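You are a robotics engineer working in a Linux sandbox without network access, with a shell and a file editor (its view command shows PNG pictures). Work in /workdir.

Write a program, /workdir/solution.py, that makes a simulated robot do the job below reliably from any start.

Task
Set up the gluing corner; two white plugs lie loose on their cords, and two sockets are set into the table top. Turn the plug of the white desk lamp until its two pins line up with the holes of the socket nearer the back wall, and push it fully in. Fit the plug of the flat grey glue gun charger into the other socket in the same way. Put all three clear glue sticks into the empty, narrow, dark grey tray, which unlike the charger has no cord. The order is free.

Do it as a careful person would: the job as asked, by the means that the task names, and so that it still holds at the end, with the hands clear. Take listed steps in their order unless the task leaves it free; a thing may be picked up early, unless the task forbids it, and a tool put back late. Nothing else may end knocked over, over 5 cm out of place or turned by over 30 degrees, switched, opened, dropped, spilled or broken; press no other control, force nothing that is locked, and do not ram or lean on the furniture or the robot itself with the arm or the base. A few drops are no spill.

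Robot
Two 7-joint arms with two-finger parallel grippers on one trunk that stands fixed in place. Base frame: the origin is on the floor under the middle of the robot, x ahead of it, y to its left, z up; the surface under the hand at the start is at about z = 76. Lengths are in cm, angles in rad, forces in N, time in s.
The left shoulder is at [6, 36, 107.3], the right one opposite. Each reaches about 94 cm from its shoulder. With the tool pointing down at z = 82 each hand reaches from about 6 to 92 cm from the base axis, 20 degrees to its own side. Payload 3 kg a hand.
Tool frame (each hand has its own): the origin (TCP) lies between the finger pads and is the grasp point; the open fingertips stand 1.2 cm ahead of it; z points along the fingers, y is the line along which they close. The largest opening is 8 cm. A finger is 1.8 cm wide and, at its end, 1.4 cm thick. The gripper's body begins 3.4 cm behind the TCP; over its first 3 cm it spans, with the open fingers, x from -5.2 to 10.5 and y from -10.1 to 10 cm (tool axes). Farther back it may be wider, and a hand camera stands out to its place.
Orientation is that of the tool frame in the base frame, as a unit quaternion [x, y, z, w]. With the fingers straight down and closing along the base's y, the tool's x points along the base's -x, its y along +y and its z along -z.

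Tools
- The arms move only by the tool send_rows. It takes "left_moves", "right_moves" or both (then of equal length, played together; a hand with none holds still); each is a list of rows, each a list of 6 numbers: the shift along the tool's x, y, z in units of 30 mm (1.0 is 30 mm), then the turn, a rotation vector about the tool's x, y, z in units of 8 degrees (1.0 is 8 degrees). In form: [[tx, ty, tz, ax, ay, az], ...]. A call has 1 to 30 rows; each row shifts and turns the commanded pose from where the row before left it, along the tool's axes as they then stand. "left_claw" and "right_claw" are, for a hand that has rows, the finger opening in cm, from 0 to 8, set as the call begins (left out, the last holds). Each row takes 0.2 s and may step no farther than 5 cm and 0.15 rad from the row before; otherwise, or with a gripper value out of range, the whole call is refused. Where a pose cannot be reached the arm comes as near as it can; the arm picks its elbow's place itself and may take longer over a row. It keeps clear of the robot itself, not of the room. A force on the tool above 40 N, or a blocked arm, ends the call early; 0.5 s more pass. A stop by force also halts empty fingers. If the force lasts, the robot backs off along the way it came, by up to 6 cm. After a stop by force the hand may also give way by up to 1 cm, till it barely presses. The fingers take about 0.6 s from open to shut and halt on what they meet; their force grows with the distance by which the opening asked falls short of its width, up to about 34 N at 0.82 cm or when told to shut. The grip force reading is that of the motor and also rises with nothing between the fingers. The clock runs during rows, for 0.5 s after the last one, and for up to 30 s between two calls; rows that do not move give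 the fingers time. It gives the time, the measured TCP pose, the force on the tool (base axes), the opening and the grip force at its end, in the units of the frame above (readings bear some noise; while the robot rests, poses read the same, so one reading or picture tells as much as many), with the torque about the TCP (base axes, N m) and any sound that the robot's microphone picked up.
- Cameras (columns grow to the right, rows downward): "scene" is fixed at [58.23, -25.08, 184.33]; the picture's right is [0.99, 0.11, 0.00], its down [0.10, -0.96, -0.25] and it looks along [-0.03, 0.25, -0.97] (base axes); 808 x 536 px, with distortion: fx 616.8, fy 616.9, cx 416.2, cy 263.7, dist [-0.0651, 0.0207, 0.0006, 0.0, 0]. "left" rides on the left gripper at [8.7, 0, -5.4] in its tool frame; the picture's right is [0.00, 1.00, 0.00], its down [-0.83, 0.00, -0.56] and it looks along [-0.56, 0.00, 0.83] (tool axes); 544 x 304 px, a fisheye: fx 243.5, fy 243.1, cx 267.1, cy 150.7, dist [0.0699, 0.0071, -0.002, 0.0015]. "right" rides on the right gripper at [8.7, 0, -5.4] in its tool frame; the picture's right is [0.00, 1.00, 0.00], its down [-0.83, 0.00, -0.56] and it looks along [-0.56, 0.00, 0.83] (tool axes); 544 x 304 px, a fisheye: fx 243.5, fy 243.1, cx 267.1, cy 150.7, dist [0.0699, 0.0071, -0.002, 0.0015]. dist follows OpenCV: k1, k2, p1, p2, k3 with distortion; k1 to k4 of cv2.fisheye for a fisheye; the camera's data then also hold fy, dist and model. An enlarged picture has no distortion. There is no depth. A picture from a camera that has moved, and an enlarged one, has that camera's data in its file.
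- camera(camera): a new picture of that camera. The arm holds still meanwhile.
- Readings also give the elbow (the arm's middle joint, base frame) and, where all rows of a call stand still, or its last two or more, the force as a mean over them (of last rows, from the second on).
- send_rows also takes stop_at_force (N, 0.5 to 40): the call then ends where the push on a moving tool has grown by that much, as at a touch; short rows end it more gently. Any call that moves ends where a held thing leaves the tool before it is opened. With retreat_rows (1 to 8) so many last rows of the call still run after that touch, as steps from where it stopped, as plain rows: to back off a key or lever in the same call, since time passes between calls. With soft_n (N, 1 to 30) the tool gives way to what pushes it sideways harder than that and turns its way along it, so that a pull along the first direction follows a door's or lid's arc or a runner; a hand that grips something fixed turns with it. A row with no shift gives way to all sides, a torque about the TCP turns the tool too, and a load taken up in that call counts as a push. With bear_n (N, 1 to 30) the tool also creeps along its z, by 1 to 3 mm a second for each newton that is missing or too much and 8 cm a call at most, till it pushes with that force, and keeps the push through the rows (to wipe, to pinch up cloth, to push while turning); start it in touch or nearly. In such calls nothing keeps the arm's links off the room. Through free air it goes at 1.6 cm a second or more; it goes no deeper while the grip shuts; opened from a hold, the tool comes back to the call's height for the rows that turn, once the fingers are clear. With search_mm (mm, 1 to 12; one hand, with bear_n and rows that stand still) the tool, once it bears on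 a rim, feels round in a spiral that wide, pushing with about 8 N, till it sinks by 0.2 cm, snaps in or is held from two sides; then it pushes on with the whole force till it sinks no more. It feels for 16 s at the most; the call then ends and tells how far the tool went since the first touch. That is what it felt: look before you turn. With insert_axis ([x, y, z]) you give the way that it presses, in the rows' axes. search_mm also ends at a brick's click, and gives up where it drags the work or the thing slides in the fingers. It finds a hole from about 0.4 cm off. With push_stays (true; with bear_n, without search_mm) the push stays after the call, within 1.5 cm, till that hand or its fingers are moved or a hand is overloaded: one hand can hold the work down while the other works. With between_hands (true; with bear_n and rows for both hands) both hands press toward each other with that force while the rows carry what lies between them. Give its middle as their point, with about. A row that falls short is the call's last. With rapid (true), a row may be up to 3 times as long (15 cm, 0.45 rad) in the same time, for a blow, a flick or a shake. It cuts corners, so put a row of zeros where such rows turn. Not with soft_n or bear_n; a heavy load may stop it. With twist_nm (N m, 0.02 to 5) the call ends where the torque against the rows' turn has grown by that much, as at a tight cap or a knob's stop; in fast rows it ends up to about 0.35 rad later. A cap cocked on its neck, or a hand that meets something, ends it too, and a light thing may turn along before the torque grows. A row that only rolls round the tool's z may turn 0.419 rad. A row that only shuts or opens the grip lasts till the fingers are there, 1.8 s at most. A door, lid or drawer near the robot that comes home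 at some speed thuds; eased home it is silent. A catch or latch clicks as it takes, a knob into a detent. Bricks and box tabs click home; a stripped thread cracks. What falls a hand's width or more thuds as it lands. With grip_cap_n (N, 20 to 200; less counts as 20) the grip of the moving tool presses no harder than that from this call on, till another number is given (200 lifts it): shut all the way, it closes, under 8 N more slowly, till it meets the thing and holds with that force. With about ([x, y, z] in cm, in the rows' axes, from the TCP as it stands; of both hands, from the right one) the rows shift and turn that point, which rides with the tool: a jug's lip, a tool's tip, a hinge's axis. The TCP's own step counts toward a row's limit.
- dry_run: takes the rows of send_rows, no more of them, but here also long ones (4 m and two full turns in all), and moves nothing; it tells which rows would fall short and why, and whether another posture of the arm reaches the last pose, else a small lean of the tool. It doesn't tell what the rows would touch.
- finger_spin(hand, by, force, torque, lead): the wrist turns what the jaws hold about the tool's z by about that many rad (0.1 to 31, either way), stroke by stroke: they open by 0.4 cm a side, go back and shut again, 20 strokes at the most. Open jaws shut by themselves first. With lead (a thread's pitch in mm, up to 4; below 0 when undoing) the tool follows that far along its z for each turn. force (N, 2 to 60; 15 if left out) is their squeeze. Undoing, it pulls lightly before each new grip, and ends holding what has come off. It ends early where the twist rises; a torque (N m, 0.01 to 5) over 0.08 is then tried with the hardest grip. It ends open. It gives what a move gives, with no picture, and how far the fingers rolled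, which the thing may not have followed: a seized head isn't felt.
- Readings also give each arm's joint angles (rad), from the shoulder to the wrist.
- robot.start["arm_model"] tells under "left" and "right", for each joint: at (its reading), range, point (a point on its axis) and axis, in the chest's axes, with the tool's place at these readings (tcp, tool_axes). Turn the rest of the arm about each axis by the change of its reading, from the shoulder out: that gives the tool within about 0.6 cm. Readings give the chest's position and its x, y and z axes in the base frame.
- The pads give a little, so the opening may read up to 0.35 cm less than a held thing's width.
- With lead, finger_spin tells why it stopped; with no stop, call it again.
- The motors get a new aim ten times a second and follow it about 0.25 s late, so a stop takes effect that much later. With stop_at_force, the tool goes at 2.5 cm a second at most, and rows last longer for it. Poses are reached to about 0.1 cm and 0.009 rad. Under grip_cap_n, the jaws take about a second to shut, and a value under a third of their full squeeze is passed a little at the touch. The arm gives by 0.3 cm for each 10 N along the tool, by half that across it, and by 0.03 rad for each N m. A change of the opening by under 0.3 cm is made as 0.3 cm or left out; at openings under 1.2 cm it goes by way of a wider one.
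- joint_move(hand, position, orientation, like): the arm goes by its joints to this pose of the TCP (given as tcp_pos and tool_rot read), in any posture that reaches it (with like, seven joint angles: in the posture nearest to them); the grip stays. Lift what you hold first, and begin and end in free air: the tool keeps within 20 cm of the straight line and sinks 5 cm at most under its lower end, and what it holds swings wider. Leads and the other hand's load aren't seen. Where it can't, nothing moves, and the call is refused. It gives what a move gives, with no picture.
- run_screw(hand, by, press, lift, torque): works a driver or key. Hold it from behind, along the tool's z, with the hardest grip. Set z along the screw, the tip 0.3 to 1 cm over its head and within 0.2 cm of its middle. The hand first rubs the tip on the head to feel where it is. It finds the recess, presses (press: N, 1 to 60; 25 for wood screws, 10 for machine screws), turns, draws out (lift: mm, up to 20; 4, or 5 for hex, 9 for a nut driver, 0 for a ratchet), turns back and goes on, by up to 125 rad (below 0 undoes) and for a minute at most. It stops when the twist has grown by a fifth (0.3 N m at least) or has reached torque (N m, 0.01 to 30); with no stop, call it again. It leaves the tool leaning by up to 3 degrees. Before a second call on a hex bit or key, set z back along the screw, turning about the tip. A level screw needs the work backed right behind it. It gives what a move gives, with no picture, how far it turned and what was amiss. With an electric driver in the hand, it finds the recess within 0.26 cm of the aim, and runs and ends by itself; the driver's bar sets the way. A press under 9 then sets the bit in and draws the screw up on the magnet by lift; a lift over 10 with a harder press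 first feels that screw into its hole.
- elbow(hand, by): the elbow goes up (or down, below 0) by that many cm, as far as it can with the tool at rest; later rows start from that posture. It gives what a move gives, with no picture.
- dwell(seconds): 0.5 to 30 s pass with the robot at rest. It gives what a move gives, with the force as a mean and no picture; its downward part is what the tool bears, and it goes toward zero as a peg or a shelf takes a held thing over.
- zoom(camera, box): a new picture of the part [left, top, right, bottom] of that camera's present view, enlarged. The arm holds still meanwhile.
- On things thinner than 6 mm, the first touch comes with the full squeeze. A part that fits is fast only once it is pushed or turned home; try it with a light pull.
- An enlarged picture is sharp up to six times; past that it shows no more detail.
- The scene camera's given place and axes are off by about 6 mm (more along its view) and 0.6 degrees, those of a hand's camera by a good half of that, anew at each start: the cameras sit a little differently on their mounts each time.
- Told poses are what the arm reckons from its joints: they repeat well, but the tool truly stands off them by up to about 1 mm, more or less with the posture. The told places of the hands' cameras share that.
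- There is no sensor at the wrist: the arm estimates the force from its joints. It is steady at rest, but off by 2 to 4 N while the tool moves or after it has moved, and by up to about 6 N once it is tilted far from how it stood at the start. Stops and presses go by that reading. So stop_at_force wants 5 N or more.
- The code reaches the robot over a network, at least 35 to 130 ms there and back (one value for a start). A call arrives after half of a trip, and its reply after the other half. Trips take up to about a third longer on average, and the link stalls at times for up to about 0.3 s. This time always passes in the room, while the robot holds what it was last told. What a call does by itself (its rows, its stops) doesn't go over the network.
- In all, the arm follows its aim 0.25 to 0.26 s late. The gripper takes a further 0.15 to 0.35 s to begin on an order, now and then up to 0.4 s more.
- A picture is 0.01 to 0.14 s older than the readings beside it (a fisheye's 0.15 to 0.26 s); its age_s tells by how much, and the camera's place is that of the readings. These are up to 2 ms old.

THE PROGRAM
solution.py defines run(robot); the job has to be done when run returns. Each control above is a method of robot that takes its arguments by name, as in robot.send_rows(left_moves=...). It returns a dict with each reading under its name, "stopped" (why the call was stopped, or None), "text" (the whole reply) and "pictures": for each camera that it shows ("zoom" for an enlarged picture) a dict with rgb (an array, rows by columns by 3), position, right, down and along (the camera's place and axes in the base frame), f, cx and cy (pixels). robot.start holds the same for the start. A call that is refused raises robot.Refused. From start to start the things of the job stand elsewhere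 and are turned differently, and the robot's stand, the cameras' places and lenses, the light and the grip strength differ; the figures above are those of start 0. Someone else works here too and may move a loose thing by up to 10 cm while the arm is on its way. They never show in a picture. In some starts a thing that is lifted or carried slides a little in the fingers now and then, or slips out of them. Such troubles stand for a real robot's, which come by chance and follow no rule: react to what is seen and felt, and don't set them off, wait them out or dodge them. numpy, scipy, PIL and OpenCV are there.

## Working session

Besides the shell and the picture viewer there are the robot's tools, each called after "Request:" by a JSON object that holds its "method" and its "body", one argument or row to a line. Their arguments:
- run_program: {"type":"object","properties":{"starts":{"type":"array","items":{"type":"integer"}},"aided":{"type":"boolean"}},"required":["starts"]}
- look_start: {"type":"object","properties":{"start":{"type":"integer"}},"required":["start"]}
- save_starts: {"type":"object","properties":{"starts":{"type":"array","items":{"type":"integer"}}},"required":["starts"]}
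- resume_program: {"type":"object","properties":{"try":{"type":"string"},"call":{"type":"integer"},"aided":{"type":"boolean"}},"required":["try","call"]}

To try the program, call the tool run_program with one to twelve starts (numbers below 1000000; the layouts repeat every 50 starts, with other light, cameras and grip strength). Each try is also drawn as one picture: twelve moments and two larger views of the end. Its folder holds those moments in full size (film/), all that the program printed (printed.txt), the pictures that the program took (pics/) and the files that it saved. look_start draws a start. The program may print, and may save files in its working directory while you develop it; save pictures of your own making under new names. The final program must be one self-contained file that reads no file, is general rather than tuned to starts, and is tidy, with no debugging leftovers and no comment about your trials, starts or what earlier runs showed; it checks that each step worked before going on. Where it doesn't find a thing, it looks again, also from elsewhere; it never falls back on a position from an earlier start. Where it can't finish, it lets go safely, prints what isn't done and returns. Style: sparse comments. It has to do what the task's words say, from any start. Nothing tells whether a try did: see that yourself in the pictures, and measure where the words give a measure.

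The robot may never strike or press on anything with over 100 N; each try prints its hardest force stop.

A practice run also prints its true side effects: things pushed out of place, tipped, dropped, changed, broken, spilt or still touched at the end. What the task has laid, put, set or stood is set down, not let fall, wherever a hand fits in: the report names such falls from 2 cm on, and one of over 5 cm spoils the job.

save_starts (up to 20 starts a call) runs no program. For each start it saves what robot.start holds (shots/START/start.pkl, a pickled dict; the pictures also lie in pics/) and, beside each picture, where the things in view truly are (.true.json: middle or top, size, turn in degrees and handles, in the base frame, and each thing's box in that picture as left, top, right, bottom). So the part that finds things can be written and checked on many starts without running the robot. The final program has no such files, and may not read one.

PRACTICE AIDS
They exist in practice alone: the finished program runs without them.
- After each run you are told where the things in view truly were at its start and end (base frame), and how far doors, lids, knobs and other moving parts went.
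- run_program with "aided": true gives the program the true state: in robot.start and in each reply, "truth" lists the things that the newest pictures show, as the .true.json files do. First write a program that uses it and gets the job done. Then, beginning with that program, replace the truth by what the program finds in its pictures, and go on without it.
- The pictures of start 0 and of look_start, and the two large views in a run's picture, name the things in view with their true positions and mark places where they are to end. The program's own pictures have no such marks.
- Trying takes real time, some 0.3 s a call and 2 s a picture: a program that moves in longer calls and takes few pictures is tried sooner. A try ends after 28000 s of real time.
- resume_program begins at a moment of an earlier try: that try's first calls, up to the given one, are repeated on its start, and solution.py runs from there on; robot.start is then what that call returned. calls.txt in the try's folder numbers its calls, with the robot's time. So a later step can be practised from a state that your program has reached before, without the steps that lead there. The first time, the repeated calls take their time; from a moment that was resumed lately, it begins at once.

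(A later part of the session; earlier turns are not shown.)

```bash
cd /workdir && cat src/j_job.py
```

```text
# ---------------------------------------------------------------- the job

SEATED = np.array([0, 0, PLUG_HALF[2]])
PIN_LENGTH = 1.85
PIN_ENDS = np.array([0, 0, -2.875])
AT_EDGE = np.array([-4.75, 0, -0.45])


def tool_error(arm, target):
    return norm(arm.pose.centre - target.centre), norm(rotvec(arm.pose.frame.T @ target.frame))


def squared(plug):
    """The plug as the fingers will leave it: a small roll is taken out as they close."""
    x = plug.frame[:, 0]
    roll = np.clip(np.arcsin(x[2]), -0.3, 0.3)
    return Pose(plug.centre, rot(unit(np.cross(UP, x)) * roll) @ plug.frame, plug.score)


class Job:
    def __init__(self, robot):
        self.rig = Rig(robot)
        self.scene = None
        self.seated, self.stowed = set(), 0

    # -- getting about

    def travel(self, arm, target, claw=None, without=()):
        gap = arm.gap if claw is None else claw
        costs, _, paths = plan_travel(arm, self.scene.blocks(*without), waypoint(target.centre, target.frame)[None], gap)
        note("travel", arm.name, target.centre, costs[0])  # dbg
        if costs[0] >= BLOCKED:
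            raise Setback("there is no clear way for the arm")
        if not arm.follow(paths[0], claw):
            raise Setback("the arm met something on its way")

    def park(self, arm):
        """Takes an arm to a place where it hides little from the overhead camera."""
        spots = [(40, 48, 106), (30, 56, 106), (42, 34, 108), (24, 62, 104), (48, 58, 108), (32, 40, 108)]
        targets = np.array([(x, arm.side * y, z, 0, 0, np.pi + arm.side * 0.26) for x, y, z in spots])
        costs, joints, paths = plan_travel(arm, self.scene.blocks(), targets, arm.gap)
        centres, radii = arm.chain.links(joints)
        centres = np.concatenate([centres, targets[:, None, :3] + 6 * UP], 1)
        eye = self.rig.overhead.wide.position
        rays = unit(self.scene.area() - eye)
        offside = norm(np.cross((centres - eye)[:, :, None], rays))
        hidden = (offside < np.r_[radii + 1, 11][:, None]).any(1).mean(1)
        best = (costs + 60 * hidden + 0.1 * np.arange(len(spots))).argmin()
        note("park", arm.name, best, costs, hidden)  # dbg
        if norm(targets[best, :3] - arm.pose.centre) > 1.5:
            arm.follow(paths[best])

    def settle(self, arm, target):
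        for _ in range(2):
            if norm(arm.pose.centre - target.centre) > 0.08 or tool_error(arm, target)[1] > 0.015:
                arm.go(target.centre, target.frame, pace=0.5)

    # -- looking

    def find_table(self):
        camera = self.rig.overhead
        for attempt in range(3):
            for guess in table_candidates([camera.picture()])[:1 + attempt]:
                view = camera.zoom(guess.world([-SOCKET_SPACING / 2, 0, 0]), 17)
                far, near = (fit_socket(view, socket, 1.2) for socket in Scene(guess).sockets.values())
                note("table", guess.score, far.score, near.score)  # dbg
                if min(far.score, near.score) > 0.25 and far.score + near.score > 0.85:
                    self.scene = Scene(Pose(far.centre, yawed(bearing(far.centre - near.centre))))
                    return
            for arm in self.rig.arms:
                arm.go([38 - 4 * attempt, arm.side * (46 + 8 * attempt), 108])
        raise Setback("the sockets cannot be seen")

    def measure_sockets(self):
        """Places the sockets by the hand camera, and corrects the overhead camera by them."""
        arm, scene = self.rig.arms[0], self.scene
        middle = scene.table.world([-SOCKET_SPACING / 2, 0, 0])
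        out = bearing(middle - arm.chain.shoulder)
        self.travel(arm, Pose(middle - 9 * heading(out) + 18 * UP, tool_frame(out + np.pi, -0.35)), 6.0)
        arm.camera.calibrate()
        found = [fit_socket(arm.camera.zoom(socket.centre, 8), socket, 3.0) for socket in scene.sockets.values()]
        note("sockets", [(s.centre, s.score) for s in found], [s.centre for s in scene.sockets.values()])  # dbg
        check("socket", found[0].centre), check("socket", found[1].centre)  # dbg
        if min(socket.score for socket in found) < 0.3:
            return
        camera = self.rig.overhead
        seen = camera.present().project([socket.centre for socket in scene.sockets.values()])
        real = np.array([socket.centre for socket in found])
        scale = np.array([0.6, 0.6, 1.0, 0.01, 0.01, 0.01])

        def misfit(x):
            view = camera.wide.corrected(*np.split(x * scale, 2))
            return np.r_[(view.project(real) - seen).ravel() * view.pixel(middle) / 0.1, x]

        camera.shift, camera.turn = np.split(optimize.least_squares(misfit, np.zeros(6)).x * scale, 2)
        frame = yawed(bearing(real[0] - real[1]))
        scene.place(Pose(real.mean(0) + frame[:, 0] * SOCKET_SPACING / 2, frame))

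    def survey(self):
        for arm in self.rig.arms:
            self.park(arm)
        camera = self.rig.overhead
        views = Survey(camera, camera.tiles(self.scene.area(), 0.08))
        self.scene.read_furniture(views)
        self.scene.read_plugs(views)
        for name, plug in self.scene.plugs.items(): check(name + " plug", plug.world([0, 0, -0.925]), plug.frame)  # dbg
        for name in list(self.seated):
            plug = self.scene.plugs.get(name)
            if plug is None or norm((plug.centre - self.scene.sockets[name].centre)[:2]) > 1.0:
                self.seated.remove(name)
        return views

    def look_at_plug(self, arm, plug):
        arm.camera.calibrate()
        found = fit_plug([arm.camera.zoom(plug.centre, 6)], plug.centre, 1.6)
        note("plug seen", found.centre - plug.centre, found.score, np.degrees(found.tilt))  # dbg
        check("plug", found.world([0, 0, -0.925]), found.frame)  # dbg
        if found.score < 0.25:
            raise Setback("the plug is not where it was")
        return squared(found)

    def look_at_held_plug(self, arm, held):
        if not 3.1 < arm.gap < 3.9:
            raise Setback("the plug is not squarely in the fingers")
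        found = fit_held_plug(arm.camera.zoom(arm.pose.world(held.centre), 3.6), arm.pose, held)
        note("held", found.centre, "was", held.centre, np.degrees(rotvec(found.frame @ held.frame.T)), found.score)  # dbg
        check("plug", arm.pose.carrying(found).world([0, 0, -0.925]), arm.pose.carrying(found).frame)  # dbg
        return found

    # -- handling

    def take(self, thing, choose, look, without):
        """Goes over a thing, looks at it again and grasps it; returns the plan and the thing in the tool frame."""
        looked = False
        for _ in range(4):
            plan = choose(thing)
            if plan is None:
                raise Setback("no grasp was found")
            arm, tool = plan.arm, thing.carrying(plan.grasp)
            tool.frame = yawed(plan.skew) @ tool.frame
            note("plan", arm.name, plan.cost, "grasp", plan.grasp.centre, np.degrees(np.arcsin(plan.grasp.frame[2, 0])), "skew", np.degrees(plan.skew), "goal", self.scene.table.local(plan.goal.centre), "turn", np.degrees(plan.goal.turn))  # dbg
            shift, turn = tool_error(arm, tool.raised(HOVER))
            if looked and shift < 3 and turn < 0.5:
                break
            for other in self.rig.arms:
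                if other is not arm and other.pose.centre[2] < TABLE_Z + 27:
                    self.park(other)
            self.travel(arm, tool.raised(HOVER), plan.handling.opening, without)
            thing, looked = look(arm, thing), True
        else:
            raise Setback("the thing keeps moving")
        arm.go(tool.centre + 3 * UP, tool.frame, plan.handling.opening)
        reached = arm.go(tool.centre, tool.frame, pace=0.4, stop_at_force=12)
        if not reached and arm.pose.centre[2] > tool.centre[2] + 0.5:
            raise Setback("the fingers came down on something")
        arm.grip(0)
        return plan, arm.pose.inverse().carrying(tool.carrying(plan.grasp.inverse()))

    def let_go(self, arm, opening):
        arm.grip(opening)
        arm.go(arm.pose.centre + HOVER * UP, pace=0.5)

    def set_down(self, arm, handling, path):
        """Carries a thing along a planned path and leaves it on the table."""
        above = path.copy()
        above[-1, 2] += 0.8
        if not arm.follow(above, pace=0.6):
            raise Setback("the cord holds the thing back")
        arm.go(path[-1, :3], pace=0.3, stop_at_force=10)
        self.let_go(arm, handling.release)

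    # -- plugs

    def plug_goals(self, name, plug):
        """The plug's seats in its socket, and the places at the plate's edge where it can be pivoted."""
        scene, goals = self.scene, []
        socket = scene.sockets[name]
        outward, across, _ = socket.frame.T
        for quarter in (np.pi / 2, -np.pi / 2):
            seated = Pose(socket.world(SEATED), socket.frame @ yawed(quarter))
            for seat in goals_at(plug, seated, 0.4 * scene.drag(name, seated)):
                seat.cost += 2.5 * max(abs(scene.winding(name, plug, seat)) - 1.9, 0) ** 2
                goals.append(seat)
                for facing, pitch in itertools.product((outward, -outward), (0.25, 0.52)):
                    frame = rot(-across * pitch) @ seated.frame
                    edge = Pose(socket.world(AT_EDGE) - frame @ PIN_ENDS, frame)
                    goals.append(Goal(edge, seat.cost + 2.5, seat.turn, seat, facing))
        return goals

    def handier_goals(self, arm, blocks, name, plug):
        """Places near a plug where it can be grasped squarely, even if its cord draws it part of the way back."""
        shifts = [np.zeros(3)] + [far * heading(way) for far in (3, 6, 9) for way in np.arange(8) * np.pi / 4]
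        moves = sorted(itertools.product(shifts, np.radians(np.arange(-90, 91, 30))),
                       key=lambda move: norm(move[0]) + 4 * abs(move[1]))
        goals = []
        for shift, turn in moves:
            poses = [Pose(plug.centre + share * shift, yawed(share * turn) @ plug.frame) for share in (0.55, 1)]
            if self.scene.drag(name, poses[1]) > 1 or not self.scene.vacant(blocks, poses[1].centre, 3.0):
                continue
            costs = []
            for pose in poses:
                if sum(costs) < BLOCKED:
                    costs.append(pairings(arm, blocks, PLUG, pose, self.plug_goals(name, pose))[2].min(initial=np.inf))
            if sum(costs) < BLOCKED:
                goals.append(Goal(poses[1], np.mean(costs) + 0.3 * norm(shift) + abs(turn) + 8, turn))
                if len(goals) == 24:
                    break
        return goals

    def plan_plug(self, blocks, name, plug):
        arms = self.rig.arms[:1]
        plan = plan_move(arms, blocks, PLUG, plug, self.plug_goals(name, plug), np.radians([0, -11, 11, -22, 22]))
        if plan and plan.cost < 22:
            return plan
        goals = self.handier_goals(arms[0], blocks, name, plug)
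        return goals and plan_move(arms, blocks, PLUG_CORNERS, plug, goals, limit=plan.cost if plan else BLOCKED) or plan

    def connect(self, name):
        """Takes a plug to its socket and pushes it home."""
        scene, own = self.scene, (name + " plug",)
        blocks = scene.blocks(*own)
        plan, held = self.take(squared(scene.plugs[name]), lambda plug: self.plan_plug(blocks, name, plug),
                               self.look_at_plug, own)
        arm = plan.arm
        if plan.handling is PLUG_CORNERS:
            goal, path = plan_carry(arm, blocks, PLUG_CORNERS, held.inverse(), [plan.goal])
            if not goal:
                raise Setback("the plug cannot be brought nearer")
            self.set_down(arm, PLUG_CORNERS, path)
            return
        arm.go(arm.pose.centre + 2.5 * UP, pace=0.5)
        for attempt in range(5):
            held = self.look_at_held_plug(arm, held)
            plug = arm.pose.carrying(held)
            goal, path = plan_carry(arm, blocks, PLUG, held.inverse(), self.plug_goals(name, plug))
            if not goal:
                raise Setback("the plug cannot be carried to its socket in this grasp")
            scene.windings[name] = scene.winding(name, plug, goal)
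            note("winding", np.degrees(scene.windings[name]), "pivot" if goal.seat else "seat", "drag", scene.drag(name, goal))  # dbg
            if goal.seat:
                held = self.pivot(arm, blocks, name, held, goal, path)
                continue
            goal, held = self.align(arm, name, held, goal, path)
            snapped, held = self.push(arm, held, goal)
            if snapped:
                self.let_go(arm, PLUG.release)
                scene.plugs[name] = goal
                self.seated.add(name)
                return
            arm.go(arm.pose.centre + 3 * UP, pace=0.3)
            note("no snap")  # dbg
        raise Setback("the plug does not snap in")

    def pivot(self, arm, blocks, name, held, goal, path):
        """Turns the plug in the fingers: the plate's edge holds its pins back while the hand moves over them."""
        socket = self.scene.sockets[name]
        path[-1, 2] += 2
        if not arm.follow(path, pace=0.6):
            raise Setback("the cord holds the plug back")
        grasp = self.look_at_held_plug(arm, held).inverse()
        start, upright = goal.carrying(grasp), goal.seat.frame
        frames, costs = lean_costs(arm, blocks, goal.seat.world([grasp.centre]), goal.facing)
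        end = frames[costs.argmin()]
        arm.go(start.centre, start.frame, pace=0.3)
        arm.nudge(np.zeros(3)); rest = arm.force  # dbg
        shares = np.linspace(0, 1, 7)[:, None]
        plugs = rot(shares * rotvec(upright @ goal.frame.T)) @ goal.frame
        pins = goal.world(PIN_ENDS) + np.minimum(3 * shares, 1) * 0.7 * socket.frame[:, 0]
        path = waypoint(pins + plugs @ (grasp.centre - PIN_ENDS),
                        rot(shares * rotvec(end @ start.frame.T)) @ start.frame)
        path = np.concatenate([[arm.point], path])
        path[:, 5] = np.unwrap(path[:, 5])
        arm.follow(path, pace=0.3)
        arm.nudge(np.zeros(3)); note("pivoted", arm.force - rest, arm.pose.centre - path[-1, :3], "lean", np.degrees(np.arcsin([start.frame[2, 0], end[2, 0]])))  # dbg
        held = arm.pose.inverse().carrying(Pose(arm.pose.centre - upright @ grasp.centre, upright))
        arm.go(arm.pose.centre - 1.0 * socket.frame[:, 0], pace=0.3)
        arm.go(arm.pose.centre + 3 * UP, pace=0.5)
        return held

    def align(self, arm, name, held, goal, path):
        """Brings the pins just over the holes, as the hand camera sees both."""
        socket = self.scene.sockets[name]
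        lens = goal.carrying(held.inverse()).world(arm.camera.place) - goal.centre
        ahead, lift = unit(lens * [1, 1, 0]), 5.0
        shadow = max(dot(lens, ahead) + (2 - dot(lens, ahead)) * (lens[2] + lift + 1.2) / (lens[2] + z) for z in (-1.2, 1.2))
        path[-1, :3] += lift * UP - ahead * np.clip(shadow + 2.7, 0, 5)
        path[-2, :2] = path[-1, :2]
        path[-2, 2] = max(path[-2:, 2])
        if not arm.follow(path, pace=0.6):
            raise Setback("the cord holds the plug back")
        found = fit_socket(arm.camera.zoom(socket.centre, 5.5), socket, 0.8)
        note("socket seen", found.centre - socket.centre, np.degrees(rotvec(found.frame @ socket.frame.T))[2], found.score)  # dbg
        check("socket", found.centre)  # dbg
        if found.score > 0.3:
            goal = Pose(found.world(SEATED), goal.frame)
        for height in (1.5, 0.5):
            held = self.look_at_held_plug(arm, held)
            target = goal.carrying(held.inverse()).raised(PIN_LENGTH + height)
            arm.go(target.centre, target.frame, pace=0.4)
        self.settle(arm, target)
        return goal, held

    def push(self, arm, held, goal):
        """Feels the pins into the holes and pushes, giving way sideways, till the plug snaps in."""
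        arm.nudge(np.zeros(3))
        rest = arm.force
        depth = lambda: goal.centre[2] + PIN_LENGTH - arm.pose.world(held.centre)[2]
        arm.go(arm.pose.centre - 1.3 * UP, pace=0.1, stop_at_force=10)
        note("touch", depth(), arm.force - rest)  # dbg
        snapped = False
        if depth() < 0.35:
            reply = arm.send(np.zeros((2, 6)), bear_n=12, search_mm=4, insert_axis=(-UP @ arm.pose.frame).tolist())
            snapped = "snap" in reply["text"]
            note("search", depth(), arm.force - rest)  # dbg
        for _ in range(14):
            load = arm.force - rest
            if snapped or depth() < 0.35 or load[2] > 33:
                break
            reply = arm.nudge(np.clip(load / 40, -0.25, 0.25) * [1, 1, 0] - UP * np.clip((36 - load[2]) / 30, 0.1, 0.4))
            snapped = "snap" in reply["text"]
            note("push", depth(), arm.force - rest, snapped)  # dbg
        for _ in range(6):
            load = arm.force - rest
            if norm(load) < 6:
                break
            arm.nudge(np.clip(load / [40, 40, 25], -0.8, 0.8))
        held = self.look_at_held_plug(arm, held)
        note("end", depth(), arm.force - rest, snapped)  # dbg
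        return snapped, held

    # -- glue sticks

    def look_at_stick(self, arm, stick):
        arm.camera.calibrate()
        views = Survey(None, [arm.camera.zoom(stick.centre, 10)])
        top = TopView(views, stick.centre, 0.0, (-11, 11), (-11, 11), 0.1)
        found = [other for other in self.scene.sticks_in(top, views, 3) if segment_gap(other, stick) < 2]
        if not found:
            raise Setback("the glue stick is not where it was")
        check("stick", found[0].centre, found[0].frame)  # dbg
        return found[0]

    def tray_goals(self, stick):
        tray = self.scene.tray
        local = [0, (-0.4, 0.4, 0)[self.stowed % 3], -0.3 + 0.75 * (self.stowed > 0)]
        return [goal for turn in (0, np.pi) for goal in goals_at(stick, Pose(tray.world(local), tray.frame @ yawed(turn)))]

    def stow(self, stick):
        scene = self.scene
        blocks = scene.blocks("tray")
        choose = lambda stick: plan_move(self.rig.arms, blocks, STICK, stick, self.tray_goals(stick))
        plan, held = self.take(stick, choose, self.look_at_stick, ())
        arm = plan.arm
        note("stick gap", arm.gap)  # dbg
        if not 0.25 < arm.gap < 1.0:
            raise Setback("the glue stick is not in the fingers")
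        held.centre[1] = 0
        goal, path = plan_carry(arm, blocks, STICK, held.inverse(), self.tray_goals(arm.pose.carrying(held)))
        if not goal:
            raise Setback("the tray is out of reach in this grasp")
        path[-1, 2] += HOVER
        arm.follow(path)
        tray = fit_rims(arm.camera.zoom(scene.tray.centre, 9), scene.tray, TRAY_RIMS, 1.5)
        note("tray", tray.centre - scene.tray.centre, tray.score, arm.gap)  # dbg
        check("tray", tray.centre, tray.frame)  # dbg
        target = tray.carrying(scene.tray.inverse().carrying(goal)).carrying(held.inverse())
        scene.tray = tray
        arm.go(target.centre + 2.5 * UP, target.frame)
        self.settle(arm, target.raised(2.5))
        arm.camera.zoom(scene.tray.centre, 8)  # dbg
        arm.go(target.centre, target.frame, pace=0.3, stop_at_force=10)
        self.let_go(arm, STICK.release)
        arm.camera.zoom(scene.tray.centre, 8)  # dbg
        self.stowed += 1

    def recover(self):
        for arm in self.rig.arms:
            if arm.pose.centre[2] < TABLE_Z + 27:
                arm.grip(max(arm.gap + 1, 2))

    def work(self):
        self.find_table()
        self.measure_sockets()
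        for _ in range(6):
            try:
                views = self.survey()
                for name in PLUGS:
                    if name not in self.seated and name in self.scene.plugs:
                        self.connect(name)
                        break
                else:
                    self.scene.read_sticks(views)
                    for stick in self.scene.sticks[:3 - self.stowed]:
                        self.stow(stick)
                    if self.stowed == 3:
                        break
            except Setback as setback:
                print("Setback:", setback)
                note("SETBACK", setback)  # dbg
                self.recover()
        self.survey()
        self.rig.overhead.zoom(self.scene.tray.centre, 8)


def run(robot):
    Job(robot).work()
```

```bash
cd /workdir && cat src/h_plan.py src/i_scene.py
```

```text
# ---------------------------------------------------------------- planning

BLOCKED = 50.0
HOVER = 7.0
TRANSIT_Z = TABLE_Z + 17


class Block:
    """An upright box, its upright edges rounded, that the arms keep clear of."""

    def __init__(self, pose, low, high, rounding=0.0):
        self.pose = Pose(pose.world(np.add(low, high) / 2), pose.frame)
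        self.half, self.rounding = np.subtract(high, low) / 2, rounding

    def distance(self, points):
        x, y, z = np.moveaxis(np.abs(self.pose.local(points)) - self.half, -1, 0)
        x, y = x + self.rounding, y + self.rounding
        flat = np.hypot(np.maximum(x, 0), np.maximum(y, 0)) + np.minimum(np.maximum(x, y), 0) - self.rounding
        return np.hypot(np.maximum(flat, 0), np.maximum(z, 0)) + np.minimum(np.maximum(flat, z), 0)


def clearance(blocks, centres, radii):
    """The least gap between each set of spheres and the table or a block."""
    gaps = centres[..., 2] - TABLE_Z
    for block in blocks:
        gaps = np.minimum(gaps, block.distance(centres))
    return gaps - radii


def hand_cost(blocks, centres, frames, gap, load=None):
    """Grows as the hand comes near something, and is huge where it would touch."""
    balls, radii, body = hand_spheres(gap)
    if load is not None:
        balls = np.concatenate([np.broadcast_to(balls, (len(load), *balls.shape)), load[..., :3]], 1)
        radii = np.concatenate([radii, load[0, :, 3]])
    gaps = clearance(blocks, balls @ inv(frames) + centres[:, None], radii)
    return crowding(gaps[:, :body].min(1), 1.5) + crowding(gaps[:, body:].min(1), 0.4)


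def crowding(gap, wanted):
    return 2 * np.maximum(1 - gap / wanted, 0) ** 2 + (gap < 0) * (BLOCKED - 20 * gap)


def play(chain, joints, paths, blocks, gap, load=None):
    """Runs paths through the arm model; returns their costs and the postures they end in."""
    effort, risk, miss = np.zeros((3, len(paths)))
    for leg, (a, b) in enumerate(zip(paths.swapaxes(0, 1)[:-1], paths.swapaxes(0, 1)[1:])):
        for point in np.linspace(a, b, step_count(a, b, 4.0, 0.22) + 1)[1:]:
            frames, before = waypoint_frame(point), joints
            joints, error = chain.track(joints, point[:, :3], frames)
            effort += np.abs(joints - before) @ [1, 1, 1, 1, 0.6, 0.6, 0.4]
            miss = np.maximum(miss, error)
            if leg:
                cost = hand_cost(blocks, point[:, :3], frames, gap, load if leg < paths.shape[1] - 2 else None)
                risk = np.maximum(risk, cost + crowding(clearance(blocks, *chain.links(joints)).min(1), 2.5))
    limit = np.minimum(joints - chain.low, chain.high - joints).min(1)
    return 0.1 * effort + risk + 6 * np.maximum(0.25 - limit, 0) + (miss > 0.4) * (BLOCKED + miss), joints


def both_ways(turn):
    turn = wrap(turn)
    return turn, turn - 2 * np.pi * np.where(turn < 0, -1, 1)


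def wrist_change(chain, starts, ends):
    """Roughly how far the last joint turns between two waypoints."""
    swing = bearing(ends[..., :3] - chain.shoulder) - bearing(starts[..., :3] - chain.shoulder)
    return wrap(swing) - (ends[..., 5] - starts[..., 5])


def routes(chain, joints, starts, goals, heights, blocks, gap, load=None):
    """The best way from each start to its goal: up, across and down. Returns costs, postures, paths.

    An empty hand may turn either way round; a loaded one turns as its goal says."""
    options, extra = [], []
    turns = goals[:, 5] - starts[:, 5]
    turns = both_ways(turns) if load is None else [turns]
    for turn, (rank, height), inward in itertools.product(turns, enumerate(heights), (0, 1)):
        end = goals.copy()
        end[:, 5] = starts[:, 5] + turn
        up, over = starts.copy(), end.copy()
        up[:, 2] = np.maximum(starts[:, 2], height)
        over[:, 2] = np.maximum(end[:, 2], height)
        via = (up + over) / 2
        if inward:
            out = via[:, :2] - chain.shoulder[:2]
            via[:, :2] = chain.shoulder[:2] + unit(out) * np.clip(norm(out) - 6, 45, 62 if load is None else 90)[:, None]
            via[:, 5] = over[:, 5] if load is None else via[:, 5]
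        options.append(np.stack([starts, up, via, over, end], 1))
        extra.append(np.full(len(starts), 0.3 * rank + 0.3 * inward))
    paths, costs = np.concatenate(options), np.concatenate(extra)
    owner = np.tile(np.arange(len(starts)), len(options))
    ends = joints[owner]
    likely = chain.overturn(ends[:, 6] + wrist_change(chain, paths[:, 0], paths[:, -1])) < 1.0
    costs[~likely] = np.inf
    if likely.any():
        played, ends[likely] = play(chain, ends[likely], paths[likely], blocks, gap,
                                    None if load is None else load[owner[likely]])
        costs[likely] += played
    best = costs.reshape(len(options), -1).argmin(0) * len(starts) + np.arange(len(starts))
    return costs[best], ends[best], paths[best]


class Goal(Pose):
    """A place for a thing and the turn that leads there.

    A goal where a plug is only pivoted also has the seat that comes next, and the way the tool's x must face."""

    def __init__(self, pose, cost, turn, seat=None, facing=(0, 0, 0)):
        super().__init__(pose.centre, pose.frame)
        self.cost, self.turn, self.seat, self.facing = cost, turn, seat, np.array(facing, float)


def goals_at(thing, pose, cost=0.0):
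    turns = both_ways(bearing(pose.frame[:, 0]) - bearing(thing.frame[:, 0]))
    return [Goal(pose, cost + 0.1 * turn ** 2, turn) for turn in turns]


def gathered(things, *names):
    return [np.array([getattr(thing, name) for thing in things], float) for name in names]


class Handling:
    """How a kind of thing is held: grasps in its own frame, finger openings and covering spheres."""

    def __init__(self, grasps, opening, release, spheres, lifts):
        self.grasps, self.opening, self.release = grasps, opening, release
        self.spheres, self.lifts = np.array(spheres, float), lifts

    def load(self, centres, frames):
        """The covering spheres in the tool frames of these grasps."""
        balls = (self.spheres[:, :3] - centres[:, None]) @ frames
        return np.concatenate([balls, np.broadcast_to(self.spheres[:, 3:], (*balls.shape[:2], 1))], -1)


def tip_depth(pitch):
    """How far the fingertips reach below the TCP when the tool leans."""
    return 1.2 * np.cos(pitch) + 0.9 * abs(np.sin(pitch))


def pinches(axes, pitches, offsets, offset_cost, height):
    """Grasps along level axes of a thing, the TCP's height given by the lean; their score is a cost."""
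    return [Pose(heading(axis) * offset + UP * height(pitch), tool_frame(axis + flip, pitch),
                 1.5 * pitch ** 2 + offset_cost * offset ** 2)
            for axis in np.radians(axes) for flip in (0, np.pi) for pitch in np.radians(pitches) for offset in offsets]


PLUG_SPHERES = [(0, 0, 0, 2.3), (0, 0, -2.2, 0.9), (0, -2.8, 0.15, 0.5)]
PLUG = Handling(pinches([90], (-30, -20, -10, 0, 10, 18, 25, 32, 39, 45, 51), (-1.8, -1.2, -0.6, 0, 0.6, 1.2, 1.8),
                        1.0, lambda pitch: 0.8), 5.8, 4.8, PLUG_SPHERES, (82.5, 85.5))
PLUG_CORNERS = Handling(pinches([32, 45, 57, 90, 123, 135, 148], (0, 20, 32, 42, 52), (-1.0, 0, 1.0),
                                1.0, lambda pitch: 0.5), 7.0, 7.0, PLUG_SPHERES, (80.5, 83.5))
STICK = Handling(pinches([0], (-15, 0, 15, 30, 42), (-3.5, -2, 0, 2, 3.5), 0.15, lambda pitch: tip_depth(pitch) - 0.22),
                 2.6, 1.4, [(x, 0, 0, 0.4) for x in (-4.7, -2.3, 2.3, 4.7)], (84.0, 92.0))
CHARGER = Handling(pinches([0], (-15, 0, 15, 30, 42), (-3.5, -2, 0, 2, 3.5), 0.1, lambda pitch: tip_depth(pitch) - 0.5),
                   8.0, 7.8, [(x, y, 0, 1.0) for x in (-5, 0, 5) for y in (-2.4, 2.4)], (80.5, 83.5))
LEANS = np.radians(np.arange(-24, 55, 3.0))


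def stretch_cost(spare):
    cost = 2 * np.maximum(1 - spare / 4, 0) ** 2 + 6 * np.maximum(1 - spare / 0.9, 0) ** 2
    return np.where(spare > -0.2, cost, np.inf)


def standing_cost(arm, blocks, centres, frames, gap):
    costs = stretch_cost(arm.chain.spare_reach(centres, frames))
    costs[frames[:, 2, 2] > -0.5] = np.inf
    near = costs < BLOCKED
    if near.any():
        costs[near] += hand_cost(blocks, centres[near], frames[near], gap)
    return costs


def lean_costs(arm, blocks, points, facing):
    """The tool's frames for all leans, facing one way, and the cost of each at each of some close points."""
    frames = tool_frame(np.full(len(LEANS), bearing(facing)), LEANS)
    room = hand_cost(blocks, np.tile(points.mean(0), (len(LEANS), 1)), frames, PLUG.release)
    return frames, 1.5 * LEANS ** 2 + room + stretch_cost(arm.chain.spare_reach(points[:, None], frames))


def placings(arm, blocks, handling, grasps, starts, goals):
    """For each grasp, held at its start, and each goal: the cost of being there and the tool's waypoint."""
    centres, frames, costs, turns, facings = gathered(goals, "centre", "frame", "cost", "turn", "facing")
    grasp_centres, grasp_frames = gathered(grasps, "centre", "frame")
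    centres, frames = centres + turned(frames, grasp_centres[:, None]), frames @ grasp_frames[:, None]
    places = waypoint(centres, frames)
    places[..., 5] = starts[:, 5:] + turns + wrap(places[..., 5] - starts[:, 5:] - turns)
    wrist = arm.joints[6] + wrist_change(arm.chain, arm.point, starts)
    middle = (arm.chain.low[6] + arm.chain.high[6]) / 2
    wrist = (middle + wrap(wrist - middle))[:, None] + wrist_change(arm.chain, starts[:, None], places)
    costs = np.where((dot(frames[..., 0], facings) >= 0) & (arm.chain.overturn(wrist) < 0.7), costs, np.inf)
    for k, goal in enumerate(goals):
        if goal.seat:
            costs[:, k] += lean_costs(arm, blocks, goal.seat.world(grasp_centres), goal.facing)[1].min(1)
    open_ = costs < BLOCKED
    costs[open_] += standing_cost(arm, blocks, centres[open_], frames[open_], handling.release)
    return costs, places


def pairings(arm, blocks, handling, thing, goals, skew=0.0):
    """The grasps that can be taken, with their waypoints, and their costs and waypoints at each goal."""
    centres, frames, costs = gathered(handling.grasps, "centre", "frame", "score")
    centres, frames = thing.world(centres), yawed(skew) @ thing.frame @ frames
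    costs += standing_cost(arm, blocks, centres, frames, handling.opening)
    open_ = np.flatnonzero(costs < BLOCKED)
    if not len(open_):
        return [], np.zeros((0, 6)), np.zeros((0, len(goals))), None
    grasps, picks = [handling.grasps[k] for k in open_], waypoint(centres[open_], frames[open_])
    there, places = placings(arm, blocks, handling, grasps, picks, goals)
    return grasps, picks, costs[open_, None] + there, places


Plan = collections.namedtuple("Plan", "cost arm handling grasp skew goal")


def plan_move(arms, blocks, handling, thing, goals, skews=(0.0,), limit=BLOCKED):
    """The best plan for moving a thing, or None. Fingers that close at a skew turn the thing square."""
    best = Plan(limit, None, None, None, None, None)
    for skew, arm in itertools.product(skews, arms):
        grasps, picks, costs, places = pairings(arm, blocks, handling, thing, goals, skew)
        costs = costs + 20 * skew ** 2 + (skew != 0)
        order = np.argsort(costs, axis=None)
        for first in range(0, min(240, len(order)), 40):
            g, k = np.unravel_index(order[first:first + 40], costs.shape)
            hopeful = costs[g, k] + 0.5 < best.cost
            if not hopeful.any():
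                break
            g, k = g[hopeful], k[hopeful]
            used, which = np.unique(g, return_inverse=True)
            coming, joints, _ = plan_travel(arm, blocks, picks[used], handling.opening)
            total = costs[g, k] + coming[which]
            open_ = total < best.cost
            if not open_.any():
                continue
            g, k = g[open_], k[open_]
            load = handling.load(*gathered([grasps[i] for i in g], "centre", "frame"))
            total = total[open_] + routes(arm.chain, joints[which[open_]], picks[g], places[g, k], handling.lifts,
                                          blocks, handling.release, load)[0]
            i = total.argmin()
            if total[i] < best.cost:
                best = Plan(total[i], arm, handling, grasps[g[i]], skew, goals[k[i]])
    return best if best.arm else None


def plan_carry(arm, blocks, handling, grasp, goals):
    """The best goal for a thing that is held, and the path of the tool there."""
    (costs,), (ends,) = placings(arm, blocks, handling, [grasp], arm.point[None], goals)
    k = np.argsort(costs)[:32]
    k = k[costs[k] < BLOCKED]
    if not len(k):
        return None, None
    load = np.repeat(handling.load(grasp.centre[None], grasp.frame[None]), len(k), 0)
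    ways, _, paths = routes(arm.chain, np.tile(arm.joints, (len(k), 1)), np.tile(arm.point, (len(k), 1)),
                            ends[k], handling.lifts, blocks, handling.release, load)
    best = (costs[k] + ways).argmin()
    note("carry cost", costs[k[best]], ways[best], "turn", np.degrees(paths[best, -1, 5] - paths[best, 0, 5]))  # dbg
    return (goals[k[best]], paths[best]) if costs[k[best]] + ways[best] < BLOCKED else (None, None)


def plan_travel(arm, blocks, targets, gap):
    """Costs, end postures and paths of the empty hand going to each of these waypoints."""
    near = norm((targets[:, :3] - arm.pose.centre)[:, :2]).min() < 6
    heights = (TABLE_Z + 9, TRANSIT_Z) if near else (TRANSIT_Z, TRANSIT_Z + 9)
    return routes(arm.chain, np.tile(arm.joints, (len(targets), 1)), np.tile(arm.point, (len(targets), 1)),
                  targets, heights, blocks, gap)


# ---------------------------------------------------------------- the scene

PLUGS = ("lamp", "charger")
CABINET_Z = TABLE_Z + 12


class Survey(list):
    """Pictures from one camera, to which a closer one is added where they show a place badly."""

    def __init__(self, camera, views):
        super().__init__(views)
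        self.camera = camera

    def showing(self, point, radius, detail=0.1):
        def margin(view):
            px = view.project(point)
            return min(np.minimum(px, view.size - px).min() * view.pixel(point), radius)
        view = max(self, key=lambda view: margin(view) - 20 * view.pixel(point))
        if margin(view) < min(radius, margin(self[0]) - 1) or view.pixel(point) > detail:
            if margin(self[0]) > 0 and self.camera:
                view = self.camera.zoom(point, radius)
                self.append(view)
        return view


def flat_gap(pose, half, points):
    """Level distance of points from a thing's footprint."""
    return box_distance(((points - pose.centre) @ yawed(bearing(pose.frame[:, 0])))[..., :2], half[:2])


class Scene:
    """What is known of the table: its frame lies at the far socket, x toward the wall."""

    def __init__(self, table):
        self.place(table)
        self.tray = None
        self.devices, self.plugs, self.cords, self.windings, self.sticks = {}, {}, {}, {}, []

    def place(self, table):
        self.table = table
        self.sockets = {"lamp": table, "charger": Pose(table.world([-SOCKET_SPACING, 0, 0]), table.frame)}

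    def area(self):
        """Points spread over the part of the table where the work lies."""
        u, v = np.meshgrid(np.arange(-76, 9, 2.0), np.arange(-12, 63, 2.0))
        return self.table.world(np.stack([u, v, 0 * u], -1)[(u < -24) | (v < 35)])

    def on_table(self, points, margin):
        u, v, _ = np.moveaxis(self.table.local(points), -1, 0)
        return (u > -72 - margin) & (u < 7.5 + margin) & (v > -8 - margin) & ((u < -22) | (v < 35))

    def outlet(self, name):
        return self.devices[name].world(OUTLET[name]) if name in self.devices else None

    def blocks(self, *without):
        table = self.table
        blocks = [Block(table, (8.5, -100, -5), (30, 100, 100)),
                  Block(table, (-37, -100, -50), (10, -14.5, 12)),
                  Block(table, (-9, -50, 0), (9, -19, 40)),
                  Block(table, (-16, 37, -1), (8, 75, 13)),
                  Block(table, (-61, 55.5, -1), (-52, 73, 13))]
        blocks += [Block(socket, (-4.2, -4.2, -1), (4.2, 4.2, 0)) for socket in self.sockets.values()]
        if "lamp" in self.devices:
            lamp = self.devices["lamp"]
            blocks += [Block(lamp, (-8, -8, 0), (8, 8, 3.0), 8), Block(lamp, (-1.6, -1.6, 0), (1.6, 1.6, 42), 1.6),
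                       Block(lamp, (-3, -32, 33), (12, 3, 45))]
        if "charger" in self.devices and "charger" not in without:
            blocks.append(Block(self.devices["charger"], -CHARGER_HALF, CHARGER_HALF + [0, 0, 0.3]))
        if self.tray and "tray" not in without:
            blocks.append(Block(self.tray, -TRAY_HALF, TRAY_HALF))
        return blocks + [Block(plug, (-1.8, -2.8, -3), PLUG_HALF, 0.5) for name, plug in self.plugs.items()
                         if name + " plug" not in without]

    def vacant(self, blocks, point, radius):
        point = np.r_[point[:2], TABLE_Z + 0.5]
        return self.on_table(point, -radius) and min(block.distance(point) for block in blocks) > radius

    def read_furniture(self, views):
        top = table_view(views, self.table, TABLE_Z + 1, 0.2)
        boxes = box_candidates(top, self.on_table(top.grid(), 2))
        trays = [fit_rims(views.showing(box.centre, 8), box, TRAY_RIMS, 1.0) for box in boxes[:2]
                 if box.dark > 0.45 and box.score > 0.5]
        self.tray = next((tray for tray in trays if tray.score > 0.2), None)
        self.devices = {}
        for floor, across in ((TABLE_Z, (-14, 45)), (CABINET_Z, (-45, -10))):
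            top = table_view(views, self.table, floor + 2, 0.2, (-50, 9), across)
            lamp = find_lamp(top)
            if lamp and "lamp" not in self.devices:
                self.devices["lamp"] = lamp
        chargers = [fit_charger(views.showing(box.centre, 8), box) for box in boxes if box.dark < 0.55]
        note("boxes", [(round(float(b.score), 2), round(float(b.dark), 2)) for b in boxes], [t.score for t in trays], [c.score for c in chargers])  # dbg
        charger = max(chargers, key=lambda charger: charger.score, default=None)
        if charger and charger.score > 0.8:
            self.devices["charger"] = charger

    def read_plugs(self, views):
        """Finds the loose plugs and tells them apart by following their cords."""
        top = table_view(views, self.table, TABLE_Z + 3.3, 0.12, (-62, 9), (-14, 38))
        found = []
        for guess in plug_candidates(top, self.on_table(top.grid(), 3), 7):
            plug = fit_plug([views.showing(guess.centre, 4)], guess.centre, 0.8)
            if plug.score > 0.25 and all(norm(plug.centre - other.centre) > 2.5 for other in found):
                found.append(Pose(plug.centre, plug.frame, plug.score + 0.5 * guess.score))
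        found = sorted(found, key=lambda plug: -plug.score)[:4]
        found = [plug for plug in found if plug.score > found[0].score - 0.45]
        top = table_view(views, self.table, TABLE_Z + 1, 0.08, (-66, 9), (-14, 40))
        maps, grid = cord_maps(top), top.grid()
        covered = ~self.on_table(grid, -0.5)
        if "charger" in self.devices:
            covered |= flat_gap(self.devices["charger"], CHARGER_HALF, grid) < 0.4
        for plug in found:
            covered |= flat_gap(plug, PLUG_HALF, views[0].at_height(grid, plug.centre[2])) < 0.6
        options = {name: [(-22.0, None, None)] for name in PLUGS}
        for plug in found:
            steps = trace_cord(top, maps, covered, plug.world(SLEEVE_END), -plug.frame[:, 1], 25)
            for name in PLUGS:
                outlet = self.outlet(name)
                score, path = (-10.0, np.zeros((0, 3))) if outlet is None else cord_to(
                    steps, views[0].at_height(outlet, top.origin[2]), CORD_LENGTH[name])
                options[name].append((max(score, -25) + 25 * (min(plug.score, 0.95) - 0.85), plug, path))
        note("plugs", [(self.table.local(p.centre)[:2].round().tolist(), round(p.score, 2), round(a[0], 1), round(b[0], 1), len(a[2]) / 2, len(b[2]) / 2) for p, a, b in zip(found, options["lamp"][1:], options["charger"][1:])])  # dbg
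        pair = max((pair for pair in itertools.product(*options.values())
                    if pair[0][1] is None or pair[0][1] is not pair[1][1]), key=lambda pair: pair[0][0] + pair[1][0])
        self.plugs = {name: plug for name, (_, plug, _) in zip(PLUGS, pair) if plug}
        self.cords = {name: path for name, (_, plug, path) in zip(PLUGS, pair) if plug}
        for name, plug in self.plugs.items():
            way = np.concatenate([[-plug.frame[:, 1]], self.cords[name] - plug.centre])
            self.windings[name] = wrap(np.diff(bearing(way))).sum()
        note("windings", {k: round(np.degrees(w)) for k, w in self.windings.items()})  # dbg

    def winding(self, name, plug, goal=None):
        """How far the cord runs round its plug, from the sleeve on, now or after the move to a goal."""
        outlet = self.outlet(name)
        if outlet is None:
            return 0.0
        known, chord = self.windings[name], bearing(outlet - plug.centre)
        winding = known + wrap(chord - bearing(plug.frame[:, 0]) + np.pi / 2 - known)
        return winding + (0 if goal is None else wrap(bearing(outlet - goal.centre) - chord) - goal.turn)

    def drag(self, name, plug):
        """How far the cord would have to drag its device for the plug to stand at this pose."""
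        outlet = self.outlet(name)
        return 0.0 if outlet is None else max(norm(plug.world([0, -5.3, 0]) - outlet) + 2.5 - CORD_LENGTH[name], 0)

    def bare(self, points):
        """Where nothing known lies on the table."""
        free = self.on_table(points, 1.0)
        things = [(self.tray, TRAY_HALF), (self.devices.get("charger"), CHARGER_HALF)]
        things += [(plug, PLUG_HALF + 1) for plug in self.plugs.values()]
        things += [(socket, PLATE_HALF) for socket in self.sockets.values()]
        for thing, half in things:
            if thing:
                free &= flat_gap(thing, half, points) > 0.7
        if "lamp" in self.devices:
            free &= norm((points - self.devices["lamp"].centre)[..., :2]) > 9.5
        cords = np.concatenate([np.zeros((1, 3)), *self.cords.values()])
        return free & (cKDTree(cords[:, :2]).query(points[..., :2], distance_upper_bound=2)[0] > 1.2)

    def sticks_in(self, top, views, count):
        """Likely sticks lying in a top view, the surest first."""
        sticks = []
        for guess in stick_candidates(top, self.bare(top.grid()), np.radians(np.arange(0, 180, 2.5)), count):
            stick = fit_stick(views.showing(guess.centre, 7), guess)
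            stick.score *= min(guess.score / 0.55, 1)
            if self.tray and flat_gap(self.tray, TRAY_HALF, stick.world(np.outer((-4, 4), [1, 0, 0]))).max() < 2.2:
                stick.score *= 0.6
            sticks.append(stick)
        note("sticks", [(self.table.local(s.centre)[:2].round(1).tolist(), round(float(s.score), 2)) for s in sticks])  # dbg
        return sorted((stick for stick in sticks if stick.score > 0.45), key=lambda stick: -stick.score)

    def read_sticks(self, views):
        top = table_view(views, self.table, TABLE_Z + STICK_RADIUS, 0.1, (-76, 0), (-12, 64))
        self.sticks = self.sticks_in(top, views, 8)
```

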